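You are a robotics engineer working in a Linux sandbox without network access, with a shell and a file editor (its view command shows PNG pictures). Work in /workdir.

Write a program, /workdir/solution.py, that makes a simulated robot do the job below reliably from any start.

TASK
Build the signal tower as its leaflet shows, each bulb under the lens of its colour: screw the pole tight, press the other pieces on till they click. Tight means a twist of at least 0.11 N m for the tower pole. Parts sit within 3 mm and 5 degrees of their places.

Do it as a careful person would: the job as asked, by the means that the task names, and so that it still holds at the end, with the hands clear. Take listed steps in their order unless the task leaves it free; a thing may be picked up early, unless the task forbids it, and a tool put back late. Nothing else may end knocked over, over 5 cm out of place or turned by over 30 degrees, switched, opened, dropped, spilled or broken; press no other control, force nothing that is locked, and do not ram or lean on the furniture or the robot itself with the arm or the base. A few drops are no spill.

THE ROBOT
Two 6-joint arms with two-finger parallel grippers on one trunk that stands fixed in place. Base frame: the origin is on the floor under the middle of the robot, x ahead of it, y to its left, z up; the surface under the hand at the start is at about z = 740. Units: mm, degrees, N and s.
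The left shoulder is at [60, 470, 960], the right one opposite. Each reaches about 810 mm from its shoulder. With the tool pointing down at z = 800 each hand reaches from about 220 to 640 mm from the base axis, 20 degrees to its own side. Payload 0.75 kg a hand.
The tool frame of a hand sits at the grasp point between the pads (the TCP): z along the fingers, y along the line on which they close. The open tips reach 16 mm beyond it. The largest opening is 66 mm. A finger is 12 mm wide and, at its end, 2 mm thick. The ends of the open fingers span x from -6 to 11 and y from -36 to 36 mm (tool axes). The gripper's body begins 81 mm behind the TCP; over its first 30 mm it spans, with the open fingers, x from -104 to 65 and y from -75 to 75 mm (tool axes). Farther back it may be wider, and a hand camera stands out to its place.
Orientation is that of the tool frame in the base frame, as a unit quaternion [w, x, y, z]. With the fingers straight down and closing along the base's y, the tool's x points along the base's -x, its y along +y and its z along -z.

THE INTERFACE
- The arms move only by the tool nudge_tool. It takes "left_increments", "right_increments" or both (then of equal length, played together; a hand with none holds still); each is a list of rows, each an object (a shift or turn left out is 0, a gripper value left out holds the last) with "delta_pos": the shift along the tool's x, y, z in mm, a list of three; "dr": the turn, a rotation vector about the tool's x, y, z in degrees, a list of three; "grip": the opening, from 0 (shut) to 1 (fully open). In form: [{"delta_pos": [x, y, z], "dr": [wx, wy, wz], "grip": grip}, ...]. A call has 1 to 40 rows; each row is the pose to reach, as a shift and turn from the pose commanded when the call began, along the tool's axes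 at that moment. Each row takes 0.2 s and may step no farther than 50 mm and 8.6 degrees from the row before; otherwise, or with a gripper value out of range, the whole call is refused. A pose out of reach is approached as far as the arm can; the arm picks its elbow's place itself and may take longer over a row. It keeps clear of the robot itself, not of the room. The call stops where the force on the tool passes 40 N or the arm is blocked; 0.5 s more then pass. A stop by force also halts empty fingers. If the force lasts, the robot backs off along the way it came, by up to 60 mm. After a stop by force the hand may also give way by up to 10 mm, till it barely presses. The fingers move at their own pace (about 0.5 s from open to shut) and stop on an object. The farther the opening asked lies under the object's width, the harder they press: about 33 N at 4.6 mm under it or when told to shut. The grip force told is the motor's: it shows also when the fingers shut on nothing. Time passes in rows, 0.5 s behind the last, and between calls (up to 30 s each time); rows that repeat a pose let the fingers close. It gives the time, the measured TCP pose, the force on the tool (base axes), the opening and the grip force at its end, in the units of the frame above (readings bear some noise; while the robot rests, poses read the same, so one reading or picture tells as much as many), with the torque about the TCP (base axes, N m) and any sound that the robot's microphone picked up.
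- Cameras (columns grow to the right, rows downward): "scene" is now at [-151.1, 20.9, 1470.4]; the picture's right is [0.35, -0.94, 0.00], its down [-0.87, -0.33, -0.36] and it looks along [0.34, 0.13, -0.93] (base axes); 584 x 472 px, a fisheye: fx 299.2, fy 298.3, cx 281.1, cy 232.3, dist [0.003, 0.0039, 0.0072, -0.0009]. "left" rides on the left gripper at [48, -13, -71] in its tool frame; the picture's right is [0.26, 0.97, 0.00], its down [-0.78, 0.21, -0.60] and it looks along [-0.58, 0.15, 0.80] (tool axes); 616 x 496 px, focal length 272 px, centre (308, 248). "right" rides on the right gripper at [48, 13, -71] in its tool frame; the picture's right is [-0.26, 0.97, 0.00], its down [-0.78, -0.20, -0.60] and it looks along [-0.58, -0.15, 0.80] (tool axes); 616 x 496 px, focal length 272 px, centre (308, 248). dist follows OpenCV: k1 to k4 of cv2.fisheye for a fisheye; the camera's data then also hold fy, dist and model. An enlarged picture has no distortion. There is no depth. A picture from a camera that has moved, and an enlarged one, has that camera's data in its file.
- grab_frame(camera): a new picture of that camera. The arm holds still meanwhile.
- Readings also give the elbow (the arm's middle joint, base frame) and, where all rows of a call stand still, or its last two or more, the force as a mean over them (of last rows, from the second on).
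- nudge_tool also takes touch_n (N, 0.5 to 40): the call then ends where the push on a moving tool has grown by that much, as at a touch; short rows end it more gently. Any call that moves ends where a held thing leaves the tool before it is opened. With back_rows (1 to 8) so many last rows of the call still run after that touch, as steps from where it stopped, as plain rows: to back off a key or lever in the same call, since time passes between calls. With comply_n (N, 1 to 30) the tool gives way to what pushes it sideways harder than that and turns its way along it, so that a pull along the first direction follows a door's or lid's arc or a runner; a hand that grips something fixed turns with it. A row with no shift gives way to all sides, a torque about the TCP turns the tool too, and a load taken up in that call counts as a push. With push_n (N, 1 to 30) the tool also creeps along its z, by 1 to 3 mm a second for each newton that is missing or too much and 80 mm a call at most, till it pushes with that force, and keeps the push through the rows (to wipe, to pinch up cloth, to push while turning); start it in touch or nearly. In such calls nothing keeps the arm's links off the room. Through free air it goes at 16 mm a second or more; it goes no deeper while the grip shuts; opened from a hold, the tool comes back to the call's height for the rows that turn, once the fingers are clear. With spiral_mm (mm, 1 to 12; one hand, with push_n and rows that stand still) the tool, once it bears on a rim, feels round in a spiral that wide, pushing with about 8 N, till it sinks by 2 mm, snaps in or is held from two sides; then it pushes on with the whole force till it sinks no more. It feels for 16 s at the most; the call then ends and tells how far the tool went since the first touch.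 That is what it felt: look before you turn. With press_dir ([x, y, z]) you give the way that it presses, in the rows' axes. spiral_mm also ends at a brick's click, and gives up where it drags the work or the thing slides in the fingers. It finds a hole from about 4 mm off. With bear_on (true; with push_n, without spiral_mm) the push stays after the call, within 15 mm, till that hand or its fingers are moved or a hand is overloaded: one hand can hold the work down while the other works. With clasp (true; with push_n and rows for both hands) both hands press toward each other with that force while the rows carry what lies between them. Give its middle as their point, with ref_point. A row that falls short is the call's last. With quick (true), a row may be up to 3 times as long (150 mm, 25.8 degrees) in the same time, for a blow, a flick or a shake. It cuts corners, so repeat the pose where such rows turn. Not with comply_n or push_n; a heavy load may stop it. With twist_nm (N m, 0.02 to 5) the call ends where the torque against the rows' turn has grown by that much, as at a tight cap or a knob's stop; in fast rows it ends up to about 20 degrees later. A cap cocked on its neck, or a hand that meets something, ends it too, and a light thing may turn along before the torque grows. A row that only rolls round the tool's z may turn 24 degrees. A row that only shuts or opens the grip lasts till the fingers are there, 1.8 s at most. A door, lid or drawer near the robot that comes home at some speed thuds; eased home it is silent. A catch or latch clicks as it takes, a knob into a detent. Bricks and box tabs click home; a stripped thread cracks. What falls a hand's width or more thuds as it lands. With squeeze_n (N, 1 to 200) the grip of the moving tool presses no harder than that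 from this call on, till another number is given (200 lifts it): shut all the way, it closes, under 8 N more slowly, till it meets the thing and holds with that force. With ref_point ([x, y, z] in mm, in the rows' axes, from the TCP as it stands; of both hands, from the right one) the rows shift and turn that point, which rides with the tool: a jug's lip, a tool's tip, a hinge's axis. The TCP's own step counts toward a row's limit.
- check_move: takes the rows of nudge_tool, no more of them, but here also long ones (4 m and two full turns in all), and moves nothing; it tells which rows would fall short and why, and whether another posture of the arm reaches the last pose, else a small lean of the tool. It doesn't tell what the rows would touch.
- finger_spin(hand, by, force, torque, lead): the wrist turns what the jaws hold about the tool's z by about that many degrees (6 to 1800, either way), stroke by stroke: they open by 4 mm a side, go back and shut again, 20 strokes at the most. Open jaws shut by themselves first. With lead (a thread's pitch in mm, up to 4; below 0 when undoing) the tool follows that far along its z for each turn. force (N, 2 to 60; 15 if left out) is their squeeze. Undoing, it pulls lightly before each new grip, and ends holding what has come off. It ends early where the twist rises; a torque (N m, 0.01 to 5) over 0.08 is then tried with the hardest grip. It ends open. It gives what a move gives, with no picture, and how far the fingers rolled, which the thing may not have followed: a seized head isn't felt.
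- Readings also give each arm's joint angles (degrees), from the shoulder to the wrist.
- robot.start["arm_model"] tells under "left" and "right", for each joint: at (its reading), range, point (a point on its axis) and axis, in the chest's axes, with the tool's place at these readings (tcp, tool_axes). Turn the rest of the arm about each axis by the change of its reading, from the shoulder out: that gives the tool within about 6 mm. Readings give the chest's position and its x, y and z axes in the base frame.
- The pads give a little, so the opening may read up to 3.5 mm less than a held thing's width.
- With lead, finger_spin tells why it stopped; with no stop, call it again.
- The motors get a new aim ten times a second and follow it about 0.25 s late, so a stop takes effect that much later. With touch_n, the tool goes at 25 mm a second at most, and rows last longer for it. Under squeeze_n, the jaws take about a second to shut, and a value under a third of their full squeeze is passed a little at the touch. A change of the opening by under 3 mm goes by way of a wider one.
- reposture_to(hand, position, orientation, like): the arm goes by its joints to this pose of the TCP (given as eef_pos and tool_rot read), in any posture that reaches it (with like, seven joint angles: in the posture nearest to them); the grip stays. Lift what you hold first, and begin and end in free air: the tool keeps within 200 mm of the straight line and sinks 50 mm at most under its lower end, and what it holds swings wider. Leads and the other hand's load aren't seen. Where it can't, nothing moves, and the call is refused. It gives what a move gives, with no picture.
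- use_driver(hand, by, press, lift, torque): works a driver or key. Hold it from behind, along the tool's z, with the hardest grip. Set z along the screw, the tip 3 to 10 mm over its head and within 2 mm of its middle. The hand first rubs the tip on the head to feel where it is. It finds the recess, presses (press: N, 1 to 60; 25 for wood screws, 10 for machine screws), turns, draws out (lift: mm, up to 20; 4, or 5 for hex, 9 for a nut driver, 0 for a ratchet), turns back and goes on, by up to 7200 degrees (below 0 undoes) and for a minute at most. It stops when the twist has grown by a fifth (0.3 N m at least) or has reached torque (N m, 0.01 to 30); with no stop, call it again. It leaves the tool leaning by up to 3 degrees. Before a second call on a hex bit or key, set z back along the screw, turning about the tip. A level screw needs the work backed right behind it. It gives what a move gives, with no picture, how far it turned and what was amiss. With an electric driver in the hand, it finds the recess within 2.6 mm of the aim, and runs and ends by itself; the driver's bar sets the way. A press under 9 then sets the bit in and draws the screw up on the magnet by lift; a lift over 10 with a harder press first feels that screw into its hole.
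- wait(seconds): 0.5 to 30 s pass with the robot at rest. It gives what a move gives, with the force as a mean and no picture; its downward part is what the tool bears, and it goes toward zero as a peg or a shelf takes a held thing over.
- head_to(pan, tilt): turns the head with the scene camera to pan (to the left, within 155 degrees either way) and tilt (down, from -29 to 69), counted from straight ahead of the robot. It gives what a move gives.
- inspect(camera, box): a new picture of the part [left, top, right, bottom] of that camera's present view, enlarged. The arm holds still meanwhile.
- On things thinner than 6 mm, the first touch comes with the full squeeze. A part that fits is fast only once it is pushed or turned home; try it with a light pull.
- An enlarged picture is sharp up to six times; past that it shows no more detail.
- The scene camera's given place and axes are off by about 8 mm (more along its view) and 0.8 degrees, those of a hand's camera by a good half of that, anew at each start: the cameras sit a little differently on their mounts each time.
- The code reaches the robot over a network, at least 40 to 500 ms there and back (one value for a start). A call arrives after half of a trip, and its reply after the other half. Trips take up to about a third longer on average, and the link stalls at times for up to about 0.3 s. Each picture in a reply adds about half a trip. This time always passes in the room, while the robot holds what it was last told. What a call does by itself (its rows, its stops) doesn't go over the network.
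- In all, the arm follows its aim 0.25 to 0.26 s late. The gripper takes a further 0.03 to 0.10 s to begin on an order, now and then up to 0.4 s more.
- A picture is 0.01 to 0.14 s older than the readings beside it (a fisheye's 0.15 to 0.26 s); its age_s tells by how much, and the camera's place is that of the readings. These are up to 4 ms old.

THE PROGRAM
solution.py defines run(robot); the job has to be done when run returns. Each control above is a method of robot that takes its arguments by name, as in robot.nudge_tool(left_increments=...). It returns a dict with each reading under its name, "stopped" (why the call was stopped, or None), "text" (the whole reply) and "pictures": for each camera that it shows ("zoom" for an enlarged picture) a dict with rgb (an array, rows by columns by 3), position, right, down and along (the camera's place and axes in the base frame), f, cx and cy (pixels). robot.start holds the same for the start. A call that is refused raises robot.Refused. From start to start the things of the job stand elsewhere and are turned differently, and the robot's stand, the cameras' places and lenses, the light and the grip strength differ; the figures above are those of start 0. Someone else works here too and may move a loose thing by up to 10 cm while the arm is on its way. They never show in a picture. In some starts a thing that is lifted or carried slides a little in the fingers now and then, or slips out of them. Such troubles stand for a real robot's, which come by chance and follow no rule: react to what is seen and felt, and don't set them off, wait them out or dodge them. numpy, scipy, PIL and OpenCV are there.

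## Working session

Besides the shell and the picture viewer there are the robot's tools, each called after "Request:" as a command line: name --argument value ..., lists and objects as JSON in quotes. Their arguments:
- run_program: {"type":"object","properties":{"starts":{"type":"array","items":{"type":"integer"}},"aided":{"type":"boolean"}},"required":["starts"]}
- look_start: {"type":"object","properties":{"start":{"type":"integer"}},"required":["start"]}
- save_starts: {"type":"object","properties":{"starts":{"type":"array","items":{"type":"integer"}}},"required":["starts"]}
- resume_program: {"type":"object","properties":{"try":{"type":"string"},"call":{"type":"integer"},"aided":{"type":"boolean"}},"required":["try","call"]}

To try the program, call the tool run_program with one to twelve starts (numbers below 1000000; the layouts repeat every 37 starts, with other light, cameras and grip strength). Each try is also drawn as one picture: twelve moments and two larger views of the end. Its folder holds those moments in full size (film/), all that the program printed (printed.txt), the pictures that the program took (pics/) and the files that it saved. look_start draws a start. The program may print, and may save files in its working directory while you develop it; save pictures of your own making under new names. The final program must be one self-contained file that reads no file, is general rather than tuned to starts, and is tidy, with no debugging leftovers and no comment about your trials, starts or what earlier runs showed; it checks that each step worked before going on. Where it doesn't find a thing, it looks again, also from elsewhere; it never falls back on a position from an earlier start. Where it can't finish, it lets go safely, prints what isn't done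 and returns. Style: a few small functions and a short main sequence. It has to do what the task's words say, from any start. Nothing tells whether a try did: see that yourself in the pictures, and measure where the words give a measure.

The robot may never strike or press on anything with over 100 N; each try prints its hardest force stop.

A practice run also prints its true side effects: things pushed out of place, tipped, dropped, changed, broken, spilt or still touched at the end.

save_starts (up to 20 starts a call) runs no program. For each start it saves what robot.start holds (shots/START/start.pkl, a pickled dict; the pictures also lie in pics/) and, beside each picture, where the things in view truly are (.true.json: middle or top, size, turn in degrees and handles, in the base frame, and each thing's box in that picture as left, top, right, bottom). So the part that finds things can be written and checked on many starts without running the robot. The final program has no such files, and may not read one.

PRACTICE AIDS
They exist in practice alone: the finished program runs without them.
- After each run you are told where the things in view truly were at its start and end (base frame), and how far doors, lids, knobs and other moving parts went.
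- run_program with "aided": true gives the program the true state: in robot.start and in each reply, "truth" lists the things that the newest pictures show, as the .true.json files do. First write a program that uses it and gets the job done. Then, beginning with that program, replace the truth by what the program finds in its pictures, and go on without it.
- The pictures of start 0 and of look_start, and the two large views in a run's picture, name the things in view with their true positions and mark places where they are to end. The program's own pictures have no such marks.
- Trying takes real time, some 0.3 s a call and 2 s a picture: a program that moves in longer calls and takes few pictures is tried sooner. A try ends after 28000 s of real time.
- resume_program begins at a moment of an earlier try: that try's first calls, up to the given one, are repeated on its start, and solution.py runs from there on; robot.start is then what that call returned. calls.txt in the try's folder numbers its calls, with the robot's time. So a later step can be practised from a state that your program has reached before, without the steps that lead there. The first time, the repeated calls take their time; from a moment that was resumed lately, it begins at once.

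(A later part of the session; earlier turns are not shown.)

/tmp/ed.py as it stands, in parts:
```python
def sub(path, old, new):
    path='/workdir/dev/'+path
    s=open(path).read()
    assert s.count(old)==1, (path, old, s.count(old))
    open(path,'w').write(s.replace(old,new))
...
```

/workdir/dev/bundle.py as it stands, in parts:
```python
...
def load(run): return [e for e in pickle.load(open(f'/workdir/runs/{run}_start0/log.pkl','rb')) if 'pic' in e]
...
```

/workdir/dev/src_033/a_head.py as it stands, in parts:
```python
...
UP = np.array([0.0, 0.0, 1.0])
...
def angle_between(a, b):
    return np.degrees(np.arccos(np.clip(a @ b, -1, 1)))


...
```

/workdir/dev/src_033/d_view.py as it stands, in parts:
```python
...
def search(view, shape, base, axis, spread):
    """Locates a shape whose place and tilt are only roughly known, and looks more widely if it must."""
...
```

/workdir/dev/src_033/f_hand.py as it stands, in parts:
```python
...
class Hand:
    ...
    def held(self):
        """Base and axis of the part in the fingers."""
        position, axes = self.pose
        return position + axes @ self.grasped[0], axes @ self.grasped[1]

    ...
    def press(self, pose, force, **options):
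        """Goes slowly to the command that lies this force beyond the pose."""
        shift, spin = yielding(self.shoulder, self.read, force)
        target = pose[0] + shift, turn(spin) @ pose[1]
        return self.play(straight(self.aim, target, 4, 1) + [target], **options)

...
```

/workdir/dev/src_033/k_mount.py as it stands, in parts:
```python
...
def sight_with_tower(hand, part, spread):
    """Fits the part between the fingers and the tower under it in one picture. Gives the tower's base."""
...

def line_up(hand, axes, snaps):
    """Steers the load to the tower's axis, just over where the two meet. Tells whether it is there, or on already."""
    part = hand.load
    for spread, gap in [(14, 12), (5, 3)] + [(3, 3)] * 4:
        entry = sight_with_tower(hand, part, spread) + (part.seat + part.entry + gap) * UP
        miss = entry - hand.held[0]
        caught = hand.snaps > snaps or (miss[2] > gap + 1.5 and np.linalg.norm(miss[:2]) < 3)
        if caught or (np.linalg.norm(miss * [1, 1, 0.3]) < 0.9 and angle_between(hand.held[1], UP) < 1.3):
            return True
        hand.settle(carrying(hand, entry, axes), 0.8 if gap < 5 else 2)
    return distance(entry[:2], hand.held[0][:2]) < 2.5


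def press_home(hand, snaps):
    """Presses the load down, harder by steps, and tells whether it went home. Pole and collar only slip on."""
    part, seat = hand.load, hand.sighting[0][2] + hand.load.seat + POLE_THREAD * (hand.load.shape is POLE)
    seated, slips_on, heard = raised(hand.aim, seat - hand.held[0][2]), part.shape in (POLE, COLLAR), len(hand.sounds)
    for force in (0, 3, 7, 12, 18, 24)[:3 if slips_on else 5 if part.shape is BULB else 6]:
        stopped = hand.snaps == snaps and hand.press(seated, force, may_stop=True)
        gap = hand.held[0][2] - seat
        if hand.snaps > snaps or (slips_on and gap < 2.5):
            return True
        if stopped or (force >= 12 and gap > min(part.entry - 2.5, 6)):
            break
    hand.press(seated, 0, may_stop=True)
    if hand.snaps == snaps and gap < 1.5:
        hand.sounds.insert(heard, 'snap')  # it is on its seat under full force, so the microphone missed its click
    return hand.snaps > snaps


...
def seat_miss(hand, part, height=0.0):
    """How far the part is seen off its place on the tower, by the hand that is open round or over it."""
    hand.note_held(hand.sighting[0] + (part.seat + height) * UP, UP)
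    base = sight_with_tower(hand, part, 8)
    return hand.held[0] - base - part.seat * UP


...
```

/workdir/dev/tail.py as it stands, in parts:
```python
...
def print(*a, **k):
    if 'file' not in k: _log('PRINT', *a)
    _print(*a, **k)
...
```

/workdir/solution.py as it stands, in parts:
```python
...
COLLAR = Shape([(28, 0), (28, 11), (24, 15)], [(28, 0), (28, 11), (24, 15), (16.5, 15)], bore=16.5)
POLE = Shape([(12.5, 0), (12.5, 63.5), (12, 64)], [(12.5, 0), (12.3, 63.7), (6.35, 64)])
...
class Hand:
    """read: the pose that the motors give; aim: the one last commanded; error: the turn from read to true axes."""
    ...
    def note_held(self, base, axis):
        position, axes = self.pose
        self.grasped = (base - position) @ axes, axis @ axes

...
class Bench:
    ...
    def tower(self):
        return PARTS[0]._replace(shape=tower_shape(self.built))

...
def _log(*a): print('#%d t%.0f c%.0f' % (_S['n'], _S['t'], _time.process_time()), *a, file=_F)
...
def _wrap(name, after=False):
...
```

```bash
cd /workdir; grep -n "MOUNT\|PRESS_HOME\|PRINT\|heard\|PRESS_F" runs/033_start62/log.txt | cut -c1-170
```

```text
60:#53 t130 c44 MOUNT  collar
99:#79 t189 c54 PRESS_HOME left 0 -> True collar(393 20 768 t0) foot(393 20 740 t0)
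102:#82 t193 c54 MOUNT  pole
152:#110 t250 c63 PRESS_HOME right 0 -> False pole(393 20 777 t1) foot(393 20 740 t0)
162:#116 t260 c64 PRESS_HOME right 0 -> False pole(392 19 789 t1) foot(391 18 740 t0)
179:#124 t274 c67 PRESS_HOME right 0 -> True pole(393 18 778 t1) foot(391 18 740 t0)
291:#205 t452 c79 PRESS_HOME left 0 -> False collar(390 22 775 t0) foot(389 21 740 t0)
321:#222 t486 c86 PRESS_HOME left 0 -> True collar(393 15 766 t1) foot(393 14 740 t0)
329:#227 t494 c87 MOUNT  housing
382:#261 t564 c99    !!   ['heard: snap']
384:#261 t564 c99 PRESS_HOME right 0 -> True housing(393 15 825 t2) foot(393 14 740 t0)
387:#264 t569 c99 MOUNT  green bulb
425:#292 t626 c110    !!   ['heard: snap']
427:#292 t626 c110 PRESS_HOME right 1 -> True green bulb(393 14 867 t2) foot(393 14 740 t0)
430:#295 t630 c110 MOUNT  green lens
470:#320 t682 c120    !!   ['heard: snap']
472:#320 t682 c120 PRESS_HOME left 0 -> True green lens(393 15 859 t0) foot(393 14 740 t0)
475:#323 t686 c120 MOUNT  amber bulb
509:#346 t728 c128    !!   ['heard: pop, snap']
511:#346 t728 c128 PRESS_HOME left 1 -> True amber bulb(393 13 909 t2) foot(393 14 740 t0)
514:#349 t733 c128 MOUNT  amber lens
565:#381 t802 c141    !!   ['heard: snap']
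567:#381 t802 c141 PRESS_HOME right 2 -> True amber lens(392 14 900 t0) foot(393 14 740 t0)
570:#384 t806 c141 MOUNT  red bulb
614:#415 t871 c152 PRESS_HOME left 2 -> True red bulb(393 13 946 t2) foot(393 14 740 t0)
617:#418 t876 c152 MOUNT  red lens
652:#441 t920 c163    !!   ['heard: snap']
654:#441 t920 c163 PRESS_HOME left 3 -> True red lens(393 14 939 t0) foot(393 14 740 t0)
657:#444 t925 c163 MOUNT  buzzer
697:#470 t983 c174    !!   ['heard: snap']
699:#470 t983 c174 PRESS_HOME right 3 -> True buzzer(393 15 977 t0) foot(393 14 740 t0)
702:#473 t987 c174 MOUNT  cover
743:#502 t1050 c188    !!   ['heard: snap']
745:#502 t1050 c188 PRESS_HOME left 4 -> True cover(393 13 1005 t1) foot(393 14 740 t0)
749:#505 t1054 c188 PRESS_FROM_SIDE  housing
769:#518 t1085 c200 PRESS_FAST left 15
772:#521 t1090 c200    !!   ['heard: snap']
776:#524 t1096 c200 PRINT The signal tower is built.
```

```bash
cd /workdir; sed -n '596,617p' runs/033_start62/log.txt | cut -c1-210;  sed -n '128,180p' runs/033_start62/log.txt | grep -v DRIFT | cut -c1-210; ls runs/033_start62 | grep -v jpg; grep -n "" runs/033_start62/calls.txt | sed -n '408,418p' | cut -c1-200
```

```text
#403 t845 c148    fit bulb sc 0.67 moved [ 0.2  0.2 -0.7] tilt 0.5 base [394.8  18.5 972.8] red bulb(395 15 972 t1)
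#403 t845 c150    fit tower sc 0.64 moved [-1.4 -0.6  0.7] tilt 0.2 base [392.3  17.4 739.5] foot(393 14 740 t0)
#403 t845 c150    level_by l E [ 0.6 -1.9 -0. ]
#405 t852 c150    settle l n2 miss [-0.4 -0.5  1.3] lag [ 1.1  0.4 -8.9]
#406 t852 c150    fit bulb sc 0.67 moved [0.  0.3 0.1] tilt 0.2 base [393.5  17.9 955.3] red bulb(393 14 954 t2)
#406 t852 c151    fit tower sc 0.64 moved [-0.1  0.   0.1] tilt 0.1 base [393.2  17.2 739.6] foot(393 14 740 t0)
#406 t852 c151    level_by l E [ 0.6 -1.8 -0. ]
#408 t859 c151    settle l n2 miss [-0.5  0.4 -0. ] lag [ 0.5  1.1 -9.9]
#409 t859 c151    DRIFT [-0.   0.7 -0.4] [-0.1 -0.  -0.1]
#409 t859 c151    fit bulb sc 0.72 moved [-0.   0.4 -0.4] tilt 0.1 base [393.5  17.2 947.3] red bulb(393 13 946 t2)
#409 t859 c152    fit tower sc 0.65 moved [-0.1 -0.1 -0. ] tilt 0.0 base [392.8  17.1 739.5] foot(393 14 740 t0)
#409 t859 c152    level_by l E [ 0.5 -1.8 -0. ]
#410 t862 c152    press l 0N read [395.   15.4 961.4] held [393.9  17.2 937.1] F [ 1.4 -2.4  6. ] T [0.28, 0.2, 0.01]
#411 t863 c152    press l 3N read [395.1  15.  960.5] held [394.   16.7 936.2] F [ 3.3 -6.8 11.1] T [0.27, 0.15, 0.0]
#412 t865 c152    press l 7N read [395.2  15.2 960.4] held [394.1  16.9 936.1] F [-4.   1.9  9.8] T [-0.27, -0.4, 0.05]
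#413 t866 c152    press l 12N read [394.5  16.  960.3] held [393.3  17.8 936.1] F [ 6.6 -8.8 21.3] T [0.0, -0.1, 0.01]
#414 t868 c152    press l 18N read [393.   18.2 959.8] held [391.6  20.3 935.6] F [-4.2  6.  20.2] T [-0.38, -0.28, 0.01]
#415 t871 c152    press l 0N read [394.4  16.7 960.2] held [393.2  18.5 936. ] F [-6.8  7.7  1.8] T [-0.03, -0.01, 0.03]
#415 t871 c152 PRESS_HOME left 2 -> True red bulb(393 13 946 t2) foot(393 14 740 t0)
#417 t874 c152    grip l 1 w 65.5 gf 0.0 read [394.4  16.6 960. ]
#418 t876 c152    glide l miss [ 0.8 -0.2 -1.6] turn [0.  0.1 0.4]
#418 t876 c152 MOUNT  red lens
#97 t224 c58 PUT_ON  right 8
#99 t229 c59    fit pole sc 0.64 moved [ 0.1  0.1 -1.3] tilt 1.0 base [394.7  27.3 805.7] pole(393 26 806 t1)
#99 t229 c60    fit tower sc 0.65 moved [ 3.6 -2.5  0. ] tilt 0.5 base [395.8  22.2 740. ] foot(393 20 740 t0)
#99 t229 c60    level_by r E [ 5.6  3.1 -0. ]
#100 t233 c60    settle r n1 miss [-0.6 -0.4  1.1] lag [-2.9 -2.6 -7. ]
#101 t233 c60    fit pole sc 0.67 moved [-0.5 -0.8 -0.1] tilt 0.0 base [396.9  22.  786.8] pole(395 20 786 t1)
#101 t233 c61    fit tower sc 0.64 moved [-1.  -0.2  0.4] tilt 0.1 base [395.6  22.6 740.4] foot(393 20 740 t0)
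#101 t233 c61    level_by r E [ 5.5  3.  -0. ]
#103 t239 c61    settle r n2 miss [1.9 1.7 3.7] lag [-1.5 -0.1 -3.7]
#104 t239 c61    fit pole sc 0.70 moved [-0.3 -0.8  0.2] tilt 0.1 base [393.4  19.7 775.8] pole(392 18 776 t1)
#104 t239 c62    fit tower sc 0.63 moved [-0.3 -0.  -0.5] tilt 0.4 base [395.5  22.6 739.9] foot(393 20 740 t0)
#104 t239 c62    level_by r E [ 5.1  3.1 -0. ]
#105 t243 c62    settle r n1 miss [ 0.1 -0.4  1.3] lag [-1.4 -0.  -2.8]
#106 t243 c62    fit pole sc 0.70 moved [-0.5 -0.7 -0.4] tilt 0.0 base [395.1  21.7 777.2] pole(393 20 777 t1)
#106 t243 c63    fit tower sc 0.63 moved [-0.1 -0.  -0. ] tilt 0.1 base [395.3  22.1 739.9] foot(393 20 740 t0)
#106 t243 c63    level_by r E [ 5.1  3.  -0. ]
#107 t246 c63    press r 0N read [394.2  22.1 820.4] held [396.5  24.6 775.8] F [-2.3 -4.1  5.1] T [0.01, -0.08, -0.03]
#108 t247 c63    press r 3N read [394.2  22.2 820.3] held [396.5  24.7 775.7] F [ 5.3  6.3 10.6] T [-0.13, 0.21, -0.03]
#109 t249 c63    press r 7N read [394.2  22.3 820.3] held [396.4  24.8 775.7] F [ -8.2 -14.9  10.2] T [0.29, -0.17, -0.02]
#110 t250 c63    press r 0N read [392.9  20.5 814.9] held [394.8  22.5 770.3] F [ -8.5 -12.8   1.2] T [0.22, -0.26, 0.04]
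#110 t250 c63 PRESS_HOME right 0 -> False pole(393 20 777 t1) foot(393 20 740 t0)
#111 t252 c63    glide r miss [0.  1.  7.3] turn [ 0.8 -0.6  0.2]
#112 t252 c63    fit pole sc 0.69 moved [-0.5 -0.6  0.6] tilt 0.7 base [394.2  20.3 788.5] pole(392 19 789 t1)
#112 t252 c64    fit tower sc 0.63 moved [-0.4 -2.2 -0.2] tilt 0.3 base [394.9  19.7 739.7] foot(391 18 740 t0)
#112 t252 c64    level_by r E [ 5.4  2.9 -0. ]
#113 t255 c64    press r 0N read [394.5  23.1 830.6] held [396.9  25.7 786.3] F [ 8.5 14.5 -0.6] T [-0.22, 0.13, -0.03]
#114 t257 c64    press r 3N read [393.6  21.9 827.2] held [396.   24.4 782.8] F [ 9.3 14.5 -1.4] T [-0.08, 0.08, -0.03]
#115 t258 c64    press r 7N read [392.1  19.4 824.2] held [394.2  21.5 779.8] F [ 6.4 12.2 -0.2] T [-0.1, -0.04, -0.03]
#116 t260 c64    press r 0N read [393.1  20.3 824.9] held [395.5  22.6 780.5] F [ 3.7  4.8 -3.2] T [-0.2, 0.21, 0.0]
#116 t260 c64 PRESS_HOME right 0 -> False pole(392 19 789 t1) foot(391 18 740 t0)
#117 t261 c64    glide r miss [0.3 1.7 7.8] turn [ 0.9 -0.4  0.2]
#118 t261 c64    fit pole sc 0.69 moved [-0.3 -0.7  0.1] tilt 0.2 base [394.5  19.6 797.8] pole(392 18 798 t1)
#118 t261 c65    fit tower sc 0.65 moved [0.4 0.1 0.3] tilt 0.3 base [395.5  20.2 740. ] foot(391 18 740 t0)
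#118 t261 c65    level_by r E [ 5.7  2.9 -0. ]
#120 t267 c65    settle r n2 miss [-0.7  0.4 -0.3] lag [-3.  -1.4 -7.6]
#121 t267 c65    fit pole sc 0.67 moved [-0.4 -0.6 -0.1] tilt 0.0 base [395.8  19.9 788.2] pole(394 18 789 t1)
#121 t267 c66    fit tower sc 0.63 moved [-0.9 -0.3 -0.2] tilt 0.2 base [394.5  20.5 739.8] foot(391 18 740 t0)
#121 t267 c66    level_by r E [ 5.6  2.8 -0. ]
#122 t271 c66    settle r n1 miss [-0.2 -0.5  0.4] lag [-2.9 -1.4 -7. ]
#123 t271 c66    fit pole sc 0.68 moved [-0.5 -0.8 -0.3] tilt 0.1 base [394.5  20.  778.1] pole(393 18 778 t1)
#123 t271 c67    fit tower sc 0.64 moved [-0.4 -0.1 -0.1] tilt 0.2 base [394.4  20.4 739.7] foot(391 18 740 t0)
#123 t271 c67    level_by r E [ 5.4  2.8 -0. ]
#124 t274 c67    press r 0N read [392.7  18.7 815.9] held [394.3  20.6 771.5] F [1.9 1.6 3.5] T [-0.29, 0.09, 0.0]
#124 t274 c67 PRESS_HOME right 0 -> True pole(393 18 778 t1) foot(391 18 740 t0)
#126 t277 c67    grip r 1 w 65.5 gf 0.1 read [391.2  17.8 812.6]
calls.txt
film
film.png
log.txt
moves.pkl
pics
printed.txt
solution.py
views.pkl
408:408 858.6 s nudge_tool
409:409 858.9 s inspect
410:410 862.0 s nudge_tool
411:411 863.4 s nudge_tool
412:412 864.8 s nudge_tool
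413:413 866.4 s nudge_tool
414:414 868.0 s nudge_tool
415:415 870.8 s nudge_tool
416:416 871.8 s nudge_tool
417:417 873.5 s nudge_tool
418:418 875.5 s nudge_tool
```

View /workdir/runs/033_start52/film.png

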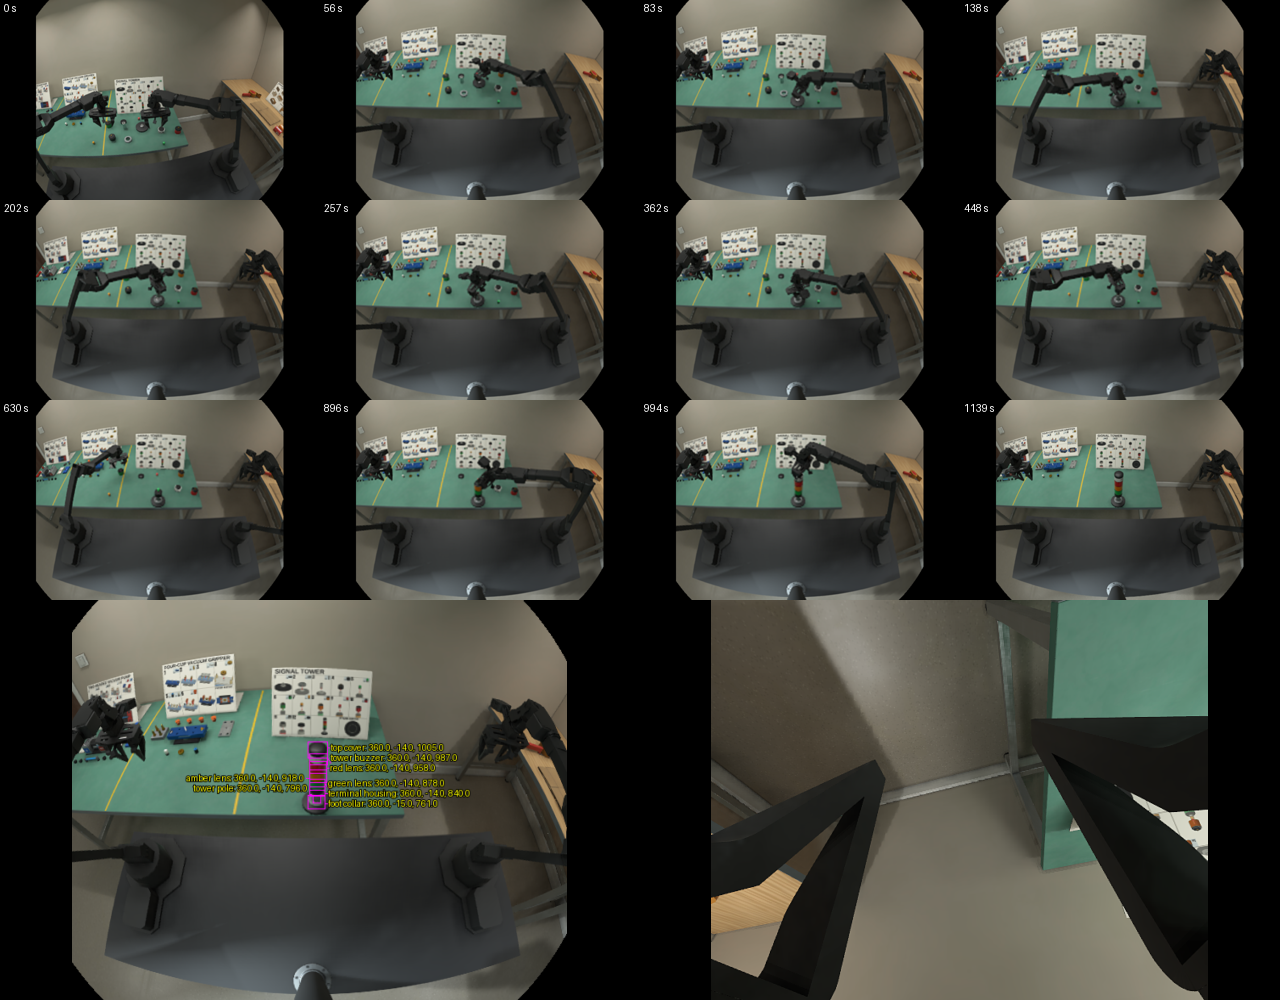

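```bash
cd /workdir; python - <<'EOF'
import sys; sys.path.insert(0,'/tmp')
from ed import *
sub('src/k_mount.py', '''        if caught or (np.linalg.norm(miss * [1, 1, 0.3]) < 0.9 and angle_between(hand.held[1], UP) < 1.3):
''', '''        if caught or (gap < 5 and np.linalg.norm(miss * [1, 1, 0.3]) < 0.9 and angle_between(hand.held[1], UP) < 1.3):
''')
sub('src/k_mount.py', '''    hand.press(seated, 0, may_stop=True)
    if hand.snaps == snaps and gap < 1.5:
        hand.sounds.insert(heard, 'snap')  # it is on its seat under full force, so the microphone missed its click
    return hand.snaps > snaps
''', '''    hand.press(seated, 0, may_stop=True)
    if hand.snaps == snaps and gap < 1.5:
        hand.sounds.insert(heard, 'snap')  # it was on its seat under full force, so its click went unheard
    return hand.held[0][2] - seat < 2.5 if slips_on else hand.snaps > snaps
''')
EOF
grep -l "thud\|not in the fingers\|left the tool\|leaves\|slid" runs/*/log.txt | head -40; grep -h -o "heard: [a-z ,]*" runs/*/log.txt | sort | uniq -c; grep -h "!!" runs/0{29,30,31,32,33}*/log.txt | sed 's/^#[0-9]* t[0-9]* c[0-9]* *//; s/[0-9.-]\+/N/g' | cut -c1-150 | sort | uniq -c | sort -rn | head -20
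```

```text
runs/025_start9/log.txt
runs/026_start2/log.txt
runs/026_start4/log.txt
runs/026_start7/log.txt
runs/027_start2/log.txt
runs/027_start6/log.txt
runs/028_start0/log.txt
runs/028_start1/log.txt
runs/028_start2/log.txt
runs/028_start3/log.txt
runs/028_start4/log.txt
runs/028_start5/log.txt
runs/028_start6/log.txt
runs/028_start7/log.txt
runs/028_start8/log.txt
runs/028_start9/log.txt
runs/030_start22/log.txt
     65 heard: pop
     10 heard: pop, snap
    730 heard: snap
     41 heard: snap, pop
      1 heard: snap, snap, pop
     38 heard: thud
      1 heard: thud, thud, thud, thud
    545 !!   ['heard: snap']
     33 !!   ['heard: pop']
     32 !!  stopped in row N (right hand): the torque grew by the amount asked; th []
     30 !!   ['heard: snap, pop']
     27 !!  stopped in row N (left hand): the torque grew by the amount asked; the []
      7 !!   ['heard: pop, snap']
      6 !!   ["right hand out of reach, approached as far as the arm can: row N (row N: the arm would meet the robot's body; short by N mm and N degrees)"]
      3 !!  stopped in row N (right hand): the torque grew by the amount asked; t []
      1 !!  stopped in row N (left hand): the torque grew by the amount asked; th []
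      1 !!   ['left hand out of reach, approached as far as the arm can: row N (row N: joint N at its end (N is at the shoulder); short by N mm and N degrees)
```

```bash
cd /workdir; for d in 025_start9 026_start2 026_start4 026_start7 027_start2 027_start6 030_start22; do echo "== $d"; grep -B4 -m1 "thud\|not in the fingers" runs/$d/log.txt | cut -c1-200; done; python - <<'EOF'
import glob,re
import numpy as np
# how far did held parts slide (fits while held with large 'moved')
big=[]
for d in sorted(glob.glob('/workdir/runs/03[0-3]_start*')+glob.glob('/workdir/runs/029_start*')):
    on=False
    for l in open(d+'/log.txt'):
        if 'PUT_ON' in l: on=True
        if 'PRESS_HOME' in l or 'PRINT' in l: on=False
        m=re.search(r'fit (\w+) sc (\S+) moved \[([^\]]*)\] tilt (\S+)',l)
        if on and m and m.group(1) not in('tower','foot'):
            v=np.array(m.group(3).split(),float)
            if np.linalg.norm(v)>3.5 or float(m.group(4))>3.5: big.append((d[-11:],m.group(1),m.group(2),v.tolist(),m.group(4)))
print(len(big)); [print(b) for b in big[:40]]
EOF
```

```text
== 025_start9
#346 t641 c82 PUT_BACK  left
#346 t641 c82 SET_DOWN  left [421.5 134.4 740. ] R
#347 t642 c82    !! stopped in row 4 (left hand): the force on the tool passed its limit at 40 N (the readings are from after the stop); the commanded pose is now the measured one ['heard: pop', 'stop
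#347 t642 c82 PRINT Not mounted: housing, green bulb, green lens, amber bulb, amber lens, red bulb, red lens, buzzer, cover
#348 t648 c82    !! None ['heard: thud, thud, thud, thud']
== 026_start2
#71 t120 c28    settle l n1 miss [-0.2 -1.5  0.1] lag [-2.3  2.9 -5.5]
#72 t121 c28    grip l 0 w 24.0 gf 32.5 read [506.6 284.8 790.8]
#74 t123 c28    DRIFT [-0.4 -0.3  0.3] [ 0.1 -0.2 -0. ]
#74 t123 c28    fit pole sc 0.31 moved [ 4.8 -0.8  8.8] tilt 2.4 base [501.1 287.7 769.6] pole(500 286 740 t1)
#74 t123 c28 PRINT Trouble: the pole is not in the fingers as it should be
== 026_start4
#75 t130 c35    fit pole sc 0.63 moved [-0.5  0.9  1.1] tilt 0.5 base [ 454.1 -272.4  765.4] pole(456 -272 765 t3)
#75 t130 c35 SET_DOWN  right [283.6 -54.2 740. ] R
#77 t134 c35    DRIFT [-0.6 -0.6 -0.6] [-0.1 -0.1 -0. ]
#77 t134 c35    fit pole sc 0.32 moved [ -1.2   1.2 -10.9] tilt 1.8 base [285.4 -49.9 780.7] pole(287 -48 772 t2)
#77 t134 c35 PRINT Trouble: the pole is not in the fingers as it should be
== 026_start7
== 027_start2
#345 t624 c104    glide r miss [4.9 1.7 9. ] turn [ 0.6 -1.3 -0.1]
#346 t624 c104    DRIFT [1.3 0.5 1.2] [ 0.  -0.1 -0. ]
#346 t624 c105    fit buzzer sc 0.74 moved [-0.6  0.2  1.2] tilt 0.1 base [509.4 -32.7 767.9] buzzer(509 -34 767 t1)
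#346 t624 c105 PUT_ON  right 28
#347 t627 c105    !!  stopped in row 8 (right hand): the held thing left the tool; the comma ['heard: thud']
== 027_start6
#505 t1106 c176    !!   ['heard: pop, snap']
#505 t1106 c176    press l 0N read [ 366.6  -27.4 1033.9] held [ 366.2  -26.8 1013.3] F [0.1 0.1 4.1] T [0.43, 0.15, 0.0]
#505 t1106 c176 PRESS_HOME left -> True cover(369 -29 1010 t1) foot(368 -28 740 t0)
#507 t1108 c176    grip l 1 w 65.9 gf 0.3 read [ 366.5  -27.  1033.9]
#508 t1110 c176    !!   ['heard: thud']
== 030_start22
#135 t254 c38    fit pole sc 0.22 moved [-8.1  1.1 -3.4] tilt 1.0 base [383.5 -14.7 763.2] pole(351 7 738 t121)
#135 t254 c38    fit pole sc 0.21 moved [-8.2  1.2 -2. ] tilt 0.7 base [383.7 -14.6 753.6] pole(351 7 738 t121)
#135 t254 c39    fit pole sc 0.22 moved [ -1.5  -2.8 -10.2] tilt 0.4 base [390.6 -18.7 734.4] pole(351 7 738 t121)
#135 t254 c39    fit pole sc 0.24 moved [-9.5  1.1 -6.7] tilt 0.4 base [382.5 -15.3 726.9] pole(351 7 738 t121)
#135 t254 c39 PRINT Trouble: the pole is not in the fingers as it should be.
20
('029_start14', 'collar', '0.65', [-0.0, 0.5, -6.5], '0.2')
('029_start14', 'lens', '0.66', [-1.0, -1.5, -3.6], '2.8')
('029_start15', 'lens', '0.69', [-0.3, 0.2, -5.9], '0.0')
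('029_start15', 'buzzer', '0.72', [-0.4, 1.4, -3.4], '1.3')
('030_start31', 'lens', '0.68', [0.7, -0.3, -5.6], '0.4')
('030_start32', 'bulb', '0.47', [0.2, 1.3, 9.7], '0.1')
('031_start34', 'bulb', '0.66', [0.3, 1.2, -3.3], '0.8')
('031_start35', 'lens', '0.50', [0.5, -0.1, -6.6], '2.2')
('032_start40', 'lens', '0.68', [-0.8, -1.4, -8.2], '2.0')
('032_start44', 'bulb', '0.66', [0.9, -0.3, -5.0], '0.4')
('032_start53', 'housing', '0.69', [0.3, -0.7, -6.8], '1.4')
('032_start53', 'cover', '0.62', [-0.2, 0.1, -5.0], '3.1')
('033_start52', 'housing', '0.62', [-0.4, -0.1, -4.6], '0.8')
('033_start52', 'lens', '0.67', [0.3, -0.4, -7.3], '0.1')
('033_start63', 'lens', '0.26', [1.5, 7.3, 6.9], '0.8')
('033_start64', 'bulb', '0.66', [0.5, -0.1, -4.1], '0.7')
('033_start64', 'lens', '0.66', [-0.5, -0.4, -4.5], '0.1')
('033_start67', 'cover', '0.64', [-0.3, 0.0, -4.0], '2.5')
('033_start69', 'pole', '0.65', [0.9, 0.1, -3.7], '1.2')
('033_start69', 'lens', '0.69', [0.7, -0.1, -7.3], '0.4')
```

```bash
cd /workdir; python - <<'EOF'
import sys; sys.path.insert(0,'/tmp')
from ed import *
sub('src/k_mount.py', '''    if hand.snaps == snaps and gap < 1.5:
        hand.sounds.insert(heard, 'snap')  # it was on its seat under full force, so its click went unheard
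    return hand.held[0][2] - seat < 2.5 if slips_on else hand.snaps > snaps
''', '''    if slips_on:
        return hand.held[0][2] - seat < 2.5
    if hand.snaps == snaps and gap < 1.5 and load_miss(hand, part)[2] < 2:
        hand.sounds.insert(heard, 'snap')  # felt and seen on its seat, so its click went unheard
    return hand.snaps > snaps
''')
sub('src/k_mount.py', '''def line_up(hand, axes, snaps):
''', '''def load_miss(hand, part):
    """How far the part between the fingers is seen off its place on the tower."""
    base = sight_with_tower(hand, part, 8)
    return hand.held[0] - base - part.seat * UP


def line_up(hand, axes, snaps):
''')
sub('src/k_mount.py', '''    hand.note_held(hand.sighting[0] + (part.seat + height) * UP, UP)
    base = sight_with_tower(hand, part, 8)
    return hand.held[0] - base - part.seat * UP
''', '''    hand.note_held(hand.sighting[0] + (part.seat + height) * UP, UP)
    return load_miss(hand, part)
''')
EOF
cat > dev/deaf_exp.py <<'EOF'

# ======== experiment: some clicks go unheard
import random as _rnd
_press_home2 = press_home
def press_home(hand, snaps):
    _S['deaf'] = hand.load.shape not in (POLE, COLLAR) and _rnd.Random(int(_S['t'] * 10)).random() < 0.35
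    if _S['deaf']: _log('DEAF', hand.load.name)
    try: return _press_home2(hand, snaps)
    finally: _S['deaf'] = False
_take = Hand.take
def _deaf_take(s, reply):
    if _S.get('deaf') and 'snap' in reply['text']:
        reply = {**reply, 'text': reply['text'].replace('snap', 'x', 1)}; _S['deaf'] = False
    _take(s, reply)
Hand.take = _deaf_take
_wrap('load_miss', True)
EOF
cp -r dev/src dev/src_034; dev/build.sh; cat dev/deaf_exp.py >> solution.py; python -m py_compile solution.py
```

```text
1713 solution.py
```

Request:
run_program --starts '[71,72,73,74,75,76,77,78]' --aided true

```text
start 71: the program ran to its end; ended at 1682 s after 796 calls; force stops 0; side effects: none; picture: runs/034_start71/film.png
truly, at the start (base frame, mm): foot collar middle [330.0, 302.0, 747.0], turned 98.0 degrees; tower pole middle [554.0, -146.0, 772.0], turned -129.0 degrees; terminal housing middle [386.0, 28.0, 765.0], turned -85.0 degrees; green bulb middle [460.0, -233.0, 754.0], turned -45.0 degrees; green lens middle [381.0, -172.0, 767.0], turned 159.0 degrees; amber bulb middle [323.0, 190.0, 754.0], turned -32.0 degrees; amber lens middle [449.0, 108.0, 767.0], turned 56.0 degrees; red bulb middle [348.0, -67.0, 754.0], turned 146.0 degrees; red lens middle [328.0, -268.0, 767.0], turned -52.0 degrees; tower buzzer middle [460.0, -167.0, 756.0], turned -9.0 degrees; top cover middle [580.0, 190.0, 748.0], turned -129.0 degrees; tower foot middle [480.0, -25.0, 758.0], turned -90.0 degrees; hose coupling middle [580.0, 515.0, 752.0], turned -90.0 degrees; clamp plate middle [730.0, 405.0, 744.0], turned 0.0 degrees; signal tower leaflet middle [771.0, 26.0, 873.0], turned -83.0 degrees
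truly, at the end (base frame, mm): foot collar middle [393.0, 11.0, 761.0], turned 69.0 degrees; tower pole middle [394.0, 11.0, 796.0], turned -119.0 degrees; terminal housing middle [394.0, 11.0, 840.0], turned -61.0 degrees; green lens middle [394.0, 11.0, 878.0], turned -161.0 degrees; amber lens middle [394.0, 11.0, 918.0], turned 44.0 degrees; red lens middle [394.0, 11.0, 958.0], turned -2.0 degrees; tower buzzer middle [394.0, 11.0, 987.0], turned 11.0 degrees; top cover middle [394.0, 11.0, 1005.0], turned -156.0 degrees
Trouble: the collar is not centred.
The signal tower is built.

start 72: the program ran to its end; ended at 1714 s after 568 calls; force stops 0; side effects: none; picture: runs/034_start72/film.png
truly, at the start (base frame, mm): foot collar middle [548.0, 337.0, 747.0], turned -106.0 degrees; tower pole middle [499.0, 165.0, 772.0], turned -89.0 degrees; terminal housing middle [460.0, -171.0, 765.0], turned 116.0 degrees; green bulb middle [530.0, -185.0, 754.0], turned 149.0 degrees; green lens middle [339.0, 245.0, 767.0], turned 166.0 degrees; amber bulb middle [428.0, 187.0, 754.0], turned 136.0 degrees; amber lens middle [342.0, -43.0, 767.0], turned -83.0 degrees; red bulb middle [391.0, 20.0, 754.0], turned -146.0 degrees; red lens middle [367.0, 96.0, 767.0], turned -64.0 degrees; tower buzzer middle [663.0, -219.0, 756.0], turned 119.0 degrees; top cover middle [496.0, 254.0, 748.0], turned 176.0 degrees; tower foot middle [480.0, 25.0, 758.0], turned -90.0 degrees; signal tower leaflet middle [709.0, 111.0, 873.0], turned -87.0 degrees
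truly, at the end (base frame, mm): foot collar middle [324.0, -23.0, 761.0], turned -155.0 degrees; tower pole middle [323.0, -22.0, 796.0], turned -117.0 degrees; terminal housing middle [375.0, -145.0, 765.0], turned 140.0 degrees; green lens middle [375.0, -145.0, 804.0], turned 129.0 degrees; amber bulb middle [375.0, -145.0, 836.0], turned 99.0 degrees; amber lens middle [375.0, -145.0, 844.0], turned -113.0 degrees; red bulb middle [309.0, 126.0, 754.0], turned -162.0 degrees; red lens middle [367.0, 96.0, 767.0], turned -64.0 degrees; tower buzzer middle [663.0, -219.0, 756.0], turned 119.0 degrees; top cover middle [496.0, 254.0, 748.0], turned 176.0 degrees
Trouble: the amber lens is not in the fingers as it should be.
Trouble: the amber lens is not seen clearly.
Trouble: the amber lens is not seen clearly.
Trouble: the foot is nowhere to be seen.
Trouble: the amber lens is not seen clearly.
Trouble: the amber lens is not seen clearly.
CRASH RuntimeError: dev time limit

start 73: the program ran to its end; ended at 1033 s after 561 calls; force stops 0; side effects: none; picture: runs/034_start73/film.png
truly, at the start (base frame, mm): foot collar middle [523.0, 352.0, 747.0], turned -127.0 degrees; tower pole middle [608.0, -119.0, 772.0], turned 157.0 degrees; terminal housing middle [369.0, 397.0, 765.0], turned -11.0 degrees; green bulb middle [386.0, 145.0, 754.0], turned -59.0 degrees; green lens middle [488.0, 196.0, 767.0], turned 63.0 degrees; amber bulb middle [548.0, 282.0, 754.0], turned 53.0 degrees; amber lens middle [544.0, -59.0, 767.0], turned -169.0 degrees; red bulb middle [449.0, 261.0, 754.0], turned -63.0 degrees; red lens middle [595.0, -191.0, 767.0], turned -92.0 degrees; tower buzzer middle [380.0, -103.0, 756.0], turned 123.0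 degrees; top cover middle [410.0, 73.0, 748.0], turned 117.0 degrees; tower foot middle [530.0, 75.0, 758.0], turned -90.0 degrees
truly, at the end (base frame, mm): foot collar middle [375.0, 8.0, 761.0], turned -177.0 degrees; tower pole middle [375.0, 7.0, 796.0], turned 159.0 degrees; terminal housing middle [375.0, 7.0, 840.0], turned -85.0 degrees; green bulb middle [375.0, 7.0, 870.0], turned -45.0 degrees; green lens middle [375.0, 7.0, 878.0], turned 41.0 degrees; amber bulb middle [375.0, 7.0, 910.0], turned 13.0 degrees; amber lens middle [375.0, 7.0, 918.0], turned -158.0 degrees; red bulb middle [375.0, 7.0, 950.0], turned -161.0 degrees; red lens middle [375.0, 7.0, 958.0], turned -64.0 degrees; tower buzzer middle [375.0, 7.0, 987.0], turned 134.0 degrees; top cover middle [375.0, 7.0, 1005.0], turned -176.0 degrees
The signal tower is built.

start 74: the program ran to its end; ended at 1356 s after 620 calls; force stops 0; side effects: none; picture: runs/034_start74/film.png
truly, at the start (base frame, mm): foot collar middle [464.0, -174.0, 747.0], turned -175.0 degrees; tower pole middle [478.0, -255.0, 772.0], turned 47.0 degrees; terminal housing middle [476.0, 74.0, 765.0], turned -47.0 degrees; green bulb middle [308.0, -198.0, 754.0], turned -117.0 degrees; green lens middle [299.0, 83.0, 767.0], turned -170.0 degrees; amber bulb middle [359.0, 260.0, 754.0], turned -138.0 degrees; amber lens middle [279.0, -32.0, 767.0], turned 15.0 degrees; red bulb middle [381.0, 139.0, 754.0], turned -112.0 degrees; red lens middle [289.0, -313.0, 767.0], turned 15.0 degrees; tower buzzer middle [433.0, -333.0, 756.0], turned 148.0 degrees; top cover middle [296.0, 224.0, 748.0], turned -97.0 degrees; tower foot middle [430.0, -75.0, 758.0], turned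 -90.0 degrees; signal tower leaflet middle [690.0, -135.0, 873.0], turned -91.0 degrees
truly, at the end (base frame, mm): foot collar middle [391.0, -10.0, 761.0], turned -93.0 degrees; tower pole middle [388.0, -9.0, 796.0], turned 64.0 degrees; terminal housing middle [388.0, -9.0, 840.0], turned -67.0 degrees; green bulb middle [388.0, -9.0, 871.0], turned -65.0 degrees; green lens middle [388.0, -9.0, 878.0], turned -146.0 degrees; amber bulb middle [388.0, -9.0, 910.0], turned 157.0 degrees; amber lens middle [388.0, -9.0, 918.0], turned 0.0 degrees; red bulb middle [388.0, -9.0, 950.0], turned -127.0 degrees; red lens middle [388.0, -9.0, 958.0], turned -16.0 degrees; tower buzzer middle [388.0, -9.0, 987.0], turned 175.0 degrees; top cover middle [388.0, -9.0, 1005.0], turned -83.0 degrees; hose coupling middle [530.0, 465.0, 752.0], turned -90.0 degrees
Not done: a joint of the tower is not fast. Not mounted: nothing.

start 75: the program ran to its end; ended at 1084 s after 550 calls; force stops 0; side effects: none; picture: runs/034_start75/film.png
truly, at the start (base frame, mm): foot collar middle [609.0, 142.0, 747.0], turned -144.0 degrees; tower pole middle [420.0, -120.0, 772.0], turned 143.0 degrees; terminal housing middle [486.0, -58.0, 765.0], turned 0.0 degrees; green bulb middle [468.0, -127.0, 754.0], turned 24.0 degrees; green lens middle [521.0, 353.0, 767.0], turned 15.0 degrees; amber bulb middle [707.0, 211.0, 754.0], turned -66.0 degrees; amber lens middle [556.0, -160.0, 767.0], turned 137.0 degrees; red bulb middle [480.0, 150.0, 754.0], turned 82.0 degrees; red lens middle [466.0, -206.0, 767.0], turned -107.0 degrees; tower buzzer middle [681.0, -219.0, 756.0], turned 98.0 degrees; top cover middle [426.0, 26.0, 748.0], turned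 -132.0 degrees; tower foot middle [580.0, 25.0, 758.0], turned -90.0 degrees
truly, at the end (base frame, mm): foot collar middle [434.0, 46.0, 761.0], turned -168.0 degrees; tower pole middle [433.0, 46.0, 796.0], turned 175.0 degrees; terminal housing middle [433.0, 46.0, 840.0], turned 13.0 degrees; green bulb middle [433.0, 46.0, 870.0], turned 131.0 degrees; green lens middle [433.0, 46.0, 878.0], turned -16.0 degrees; amber bulb middle [433.0, 46.0, 910.0], turned -89.0 degrees; amber lens middle [433.0, 46.0, 918.0], turned 87.0 degrees; red bulb middle [433.0, 46.0, 950.0], turned 89.0 degrees; red lens middle [433.0, 46.0, 958.0], turned -54.0 degrees; tower buzzer middle [433.0, 46.0, 987.0], turned 132.0 degrees; top cover middle [433.0, 46.0, 1005.0], turned -141.0 degrees
Trouble: the cover is not where it was.
The signal tower is built.

start 76: the program ran to its end; ended at 1108 s after 605 calls; force stops 0; side effects: none; picture: runs/034_start76/film.png
truly, at the start (base frame, mm): foot collar middle [344.0, 198.0, 747.0], turned 39.0 degrees; tower pole middle [507.0, 282.0, 772.0], turned 157.0 degrees; terminal housing middle [361.0, -94.0, 765.0], turned -73.0 degrees; green bulb middle [270.0, -125.0, 754.0], turned -99.0 degrees; green lens middle [584.0, 342.0, 767.0], turned -154.0 degrees; amber lens middle [537.0, -131.0, 767.0], turned 162.0 degrees; red bulb middle [298.0, 314.0, 754.0], turned -68.0 degrees; red lens middle [548.0, 142.0, 767.0], turned -120.0 degrees; tower buzzer middle [513.0, -33.0, 756.0], turned 98.0 degrees; top cover middle [327.0, 2.0, 748.0], turned 110.0 degrees; tower foot middle [430.0, 75.0, 758.0], turned -90.0 degrees; signal tower leaflet middle [729.0, 66.0, 873.0], turned -92.0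 degrees; clamp plate middle [680.0, 505.0, 744.0], turned 0.0 degrees; hose coupling middle [530.0, 615.0, 752.0], turned -90.0 degrees
truly, at the end (base frame, mm): foot collar middle [412.0, 39.0, 761.0], turned 17.0 degrees; tower pole middle [412.0, 37.0, 796.0], turned 114.0 degrees; terminal housing middle [412.0, 37.0, 840.0], turned -69.0 degrees; green lens middle [412.0, 37.0, 878.0], turned 167.0 degrees; amber lens middle [412.0, 37.0, 918.0], turned -174.0 degrees; red lens middle [412.0, 37.0, 958.0], turned -134.0 degrees; tower buzzer middle [412.0, 37.0, 987.0], turned 98.0 degrees; top cover middle [412.0, 37.0, 1005.0], turned 139.0 degrees; hose coupling middle [530.0, 615.0, 752.0], turned -90.0 degrees
Not done: a joint of the tower is not fast. Not mounted: nothing.

start 77: the program ran to its end; ended at 1344 s after 629 calls; force stops 0; side effects: none; picture: runs/034_start77/film.png
truly, at the start (base frame, mm): foot collar middle [337.0, 239.0, 747.0], turned 10.0 degrees; tower pole middle [632.0, -292.0, 772.0], turned 143.0 degrees; terminal housing middle [343.0, -112.0, 765.0], turned 69.0 degrees; green bulb middle [354.0, -20.0, 754.0], turned 78.0 degrees; green lens middle [375.0, 99.0, 767.0], turned -177.0 degrees; amber bulb middle [555.0, 29.0, 754.0], turned 85.0 degrees; amber lens middle [494.0, -209.0, 767.0], turned -97.0 degrees; red bulb middle [485.0, 200.0, 754.0], turned 90.0 degrees; red lens middle [317.0, -308.0, 767.0], turned 100.0 degrees; tower buzzer middle [393.0, -212.0, 756.0], turned -3.0 degrees; top cover middle [551.0, 103.0, 748.0], turned -25.0 degrees; tower foot middle [480.0, -75.0, 758.0], turned -90.0 degrees
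truly, at the end (base frame, mm): foot collar middle [320.0, -3.0, 761.0], turned -21.0 degrees; tower pole middle [322.0, -3.0, 796.0], turned 176.0 degrees; terminal housing middle [322.0, -3.0, 840.0], turned 70.0 degrees; green bulb middle [322.0, -3.0, 870.0], turned -156.0 degrees; green lens middle [322.0, -3.0, 878.0], turned 179.0 degrees; amber bulb middle [322.0, -3.0, 910.0], turned 81.0 degrees; amber lens middle [322.0, -3.0, 918.0], turned -68.0 degrees; red bulb middle [322.0, -3.0, 950.0], turned 60.0 degrees; red lens middle [322.0, -3.0, 958.0], turned 129.0 degrees; tower buzzer middle [322.0, -3.0, 987.0], turned 20.0 degrees; top cover middle [322.0, -3.0, 1005.0], turned -51.0 degrees; hose coupling middle [580.0, 465.0, 752.0], turned -90.0 degrees
The signal tower is built.

start 78: the program ran to its end; ended at 1058 s after 463 calls; force stops 0; side effects: none; picture: runs/034_start78/film.png
truly, at the start (base frame, mm): foot collar middle [503.0, -191.0, 747.0], turned 139.0 degrees; tower pole middle [465.0, -266.0, 772.0], turned 171.0 degrees; terminal housing middle [310.0, 13.0, 765.0], turned 134.0 degrees; green bulb middle [345.0, -59.0, 754.0], turned -90.0 degrees; green lens middle [480.0, 88.0, 767.0], turned -146.0 degrees; amber bulb middle [300.0, -230.0, 754.0], turned -78.0 degrees; amber lens middle [301.0, -297.0, 767.0], turned 101.0 degrees; red bulb middle [468.0, 155.0, 754.0], turned -175.0 degrees; red lens middle [402.0, -195.0, 767.0], turned 180.0 degrees; tower buzzer middle [302.0, -139.0, 756.0], turned -91.0 degrees; top cover middle [338.0, 143.0, 748.0], turned -36.0 degrees; tower foot middle [430.0, -75.0, 758.0], turned -90.0 degrees; signal tower leaflet middle [712.0, -121.0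, 873.0], turned -91.0 degrees
truly, at the end (base frame, mm): foot collar middle [402.0, 36.0, 761.0], turned 162.0 degrees; tower pole middle [401.0, 36.0, 796.0], turned -129.0 degrees; terminal housing middle [401.0, 36.0, 840.0], turned 100.0 degrees; green bulb middle [401.0, 36.0, 870.0], turned -131.0 degrees; green lens middle [401.0, 36.0, 878.0], turned -111.0 degrees; amber bulb middle [401.0, 36.0, 910.0], turned 40.0 degrees; amber lens middle [401.0, 36.0, 918.0], turned 93.0 degrees; red bulb middle [401.0, 36.0, 950.0], turned 170.0 degrees; red lens middle [401.0, 36.0, 958.0], turned -177.0 degrees; tower buzzer middle [401.0, 36.0, 987.0], turned -75.0 degrees; top cover middle [401.0, 36.0, 1005.0], turned -40.0 degrees
The signal tower is built.
```

```bash
cd /workdir; python dev/summ.py 034 | cut -c1-520; grep -h "LOAD_MISS" runs/034*/log.txt | grep -v "collar\|pole" | cut -c1-150
```

```text
034_start71 t1682 net 9 twist 0.204 collar 2.4 2.4 2.4 2.4 reset 1.5 1.5 1.5 reset 2.2 2.2 2.2 reset 2.4 2.4 2.4 reset 2.7 2.7 2.7 reset 2.7 2.7 2.7 reset 1.4 1.5 1.6 1.7 1.7 reset 1.2 | ! Trouble: the collar is not centred. amber bulb<pop> refast amber lens<snap> side housing <snap>
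034_start72 t1714 net 4 twist 0.211 collar 2.8 2.0 2.9 2.0 reset 1.1 | amber bulb<snap, pop> refast amber lens<snap> ! Trouble: the amber lens is not in the fingers as it should be. ! Trouble: the amber lens is not seen clearly. ! Trouble: the amber lens is not seen clearly. ! Trouble: the foot is nowhere to be seen. ! Trouble: the amber lens is not seen clearly. ! Trouble: the amber lens is not seen clearly.     if _S['t'] > _S.get('limit', 1700): raise RuntimeError('dev time limit') RuntimeError: dev time limit
034_start73 t1033 net 9 twist 0.166 collar 2.5 2.6 2.5 2.5 reset 1.5 1.5 1.6 reset 0.9 | green bulb<pop> refast green bulb<snap> green lens<snap, pop> refast amber bulb<snap> side housing <snap>
034_start74 t1356 net 8 twist 0.321 collar 0.9 1.0 | green bulb<snap, pop> refast green bulb<snap, pop> refast green lens<snap> amber bulb<pop> refast amber lens<snap> side housing <snap> side housing side green lens side amber lens <pop> side red lens side buzzer side cover side housing <snap> ! Not done: a joint of the tower is not fast. Not mounted: nothing.
034_start75 t1084 net 9 twist 0.305 collar 2.2 1.7 1.9 2.0 reset 0.9 | ! Trouble: the cover is not where it was. amber bulb<pop> side housing <snap>
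034_start76 t1108 net 9 twist 0.303 collar 1.6 1.7 1.7 1.7 reset 1.1 | green lens<pop> refast amber bulb<snap> cover<pop, pop, pop> cover<snap, snap> side housing <snap> side housing side green lens side amber lens <pop> side red lens <snap> side buzzer side cover side housing <snap> ! Not done: a joint of the tower is not fast. Not mounted: nothing.
034_start77 t1344 net 9 twist 0.199 collar 1.7 1.9 1.9 1.9 reset 1.7 1.7 1.8 reset 1.5 | green lens<pop> refast amber bulb<snap> cover<pop> refast side housing <snap> side housing side green lens side amber lens side red lens <snap>
034_start78 t1058 net 9 twist 0.205 collar 0.9 1.0 | red bulb<pop, snap> refast red lens<snap> side housing <snap>
#577 t1222 c191 LOAD_MISS left amber bulb -> [-0.2 -0.   1. ] amber bulb(396 9 896 t2) foot(394 11 740 t0)
#737 t1543 c242 LOAD_MISS right buzzer -> [-0.3 -0.4  0.8] buzzer(395 11 970 t0) foot(394 11 740 t0)
#282 t521 c91 LOAD_MISS left green bulb -> [-0.4  0.4  0.9] green bulb(376 7 856 t0) foot(375 7 740 t0)
#319 t581 c101 LOAD_MISS left green lens -> [-0.2  0.5 -0.3] green lens(376 8 850 t1) foot(375 7 740 t0)
#357 t639 c110 LOAD_MISS left amber bulb -> [-0.4  0.3  0.9] amber bulb(375 8 896 t0) foot(375 7 740 t0)
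#435 t789 c138 LOAD_MISS left red bulb -> [-0.3  0.3  1. ] red bulb(376 7 936 t0) foot(375 7 740 t0)
#470 t859 c155 LOAD_MISS right red lens -> [-0.2 -0.2  0.7] red lens(374 6 930 t1) foot(375 7 740 t0)
#181 t397 c59 LOAD_MISS left housing -> [-0.  0.  0.] housing(389 -8 814 t0) foot(388 -9 740 t0)
#292 t630 c90 LOAD_MISS left amber bulb -> [-0.2  0.2  0.7] amber bulb(388 -9 896 t0) foot(388 -10 740 t0)
#390 t845 c125 LOAD_MISS right red lens -> [-0.3 -0.3  0.8] red lens(386 -11 930 t1) foot(388 -10 740 t0)
#267 t554 c145 LOAD_MISS right housing -> [-0.1 -0.  -0. ] housing(433 46 814 t0) foot(433 45 740 t0)
#460 t908 c213 LOAD_MISS right red lens -> [ -0.7  -0.8 -41.8] red lens(432 45 932 t1) foot(433 45 740 t0)
#496 t975 c228 LOAD_MISS right buzzer -> [-0.4 -0.4  0.6] buzzer(432 46 970 t1) foot(433 45 740 t0)
#259 t463 c83 LOAD_MISS left green lens -> [ 0.2 -0.2 -0.2] green lens(411 38 849 t2) foot(412 37 740 t0)
#318 t683 c108 LOAD_MISS left green lens -> [-0.8  0.5 -0.1] green lens(320 -2 849 t2) foot(322 -2 740 t0)
#513 t1092 c186 LOAD_MISS left cover -> [-0.3  0.4  1.4] cover(322 0 996 t1) foot(322 -2 740 t0)
#334 t761 c125 LOAD_MISS left red bulb -> [-0.4  0.2  0.9] red bulb(402 37 936 t0) foot(401 36 740 t0)
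#438 t990 c167 LOAD_MISS left cover -> [-0.3  0.2  1.4] cover(403 38 996 t1) foot(401 36 740 t0)
```

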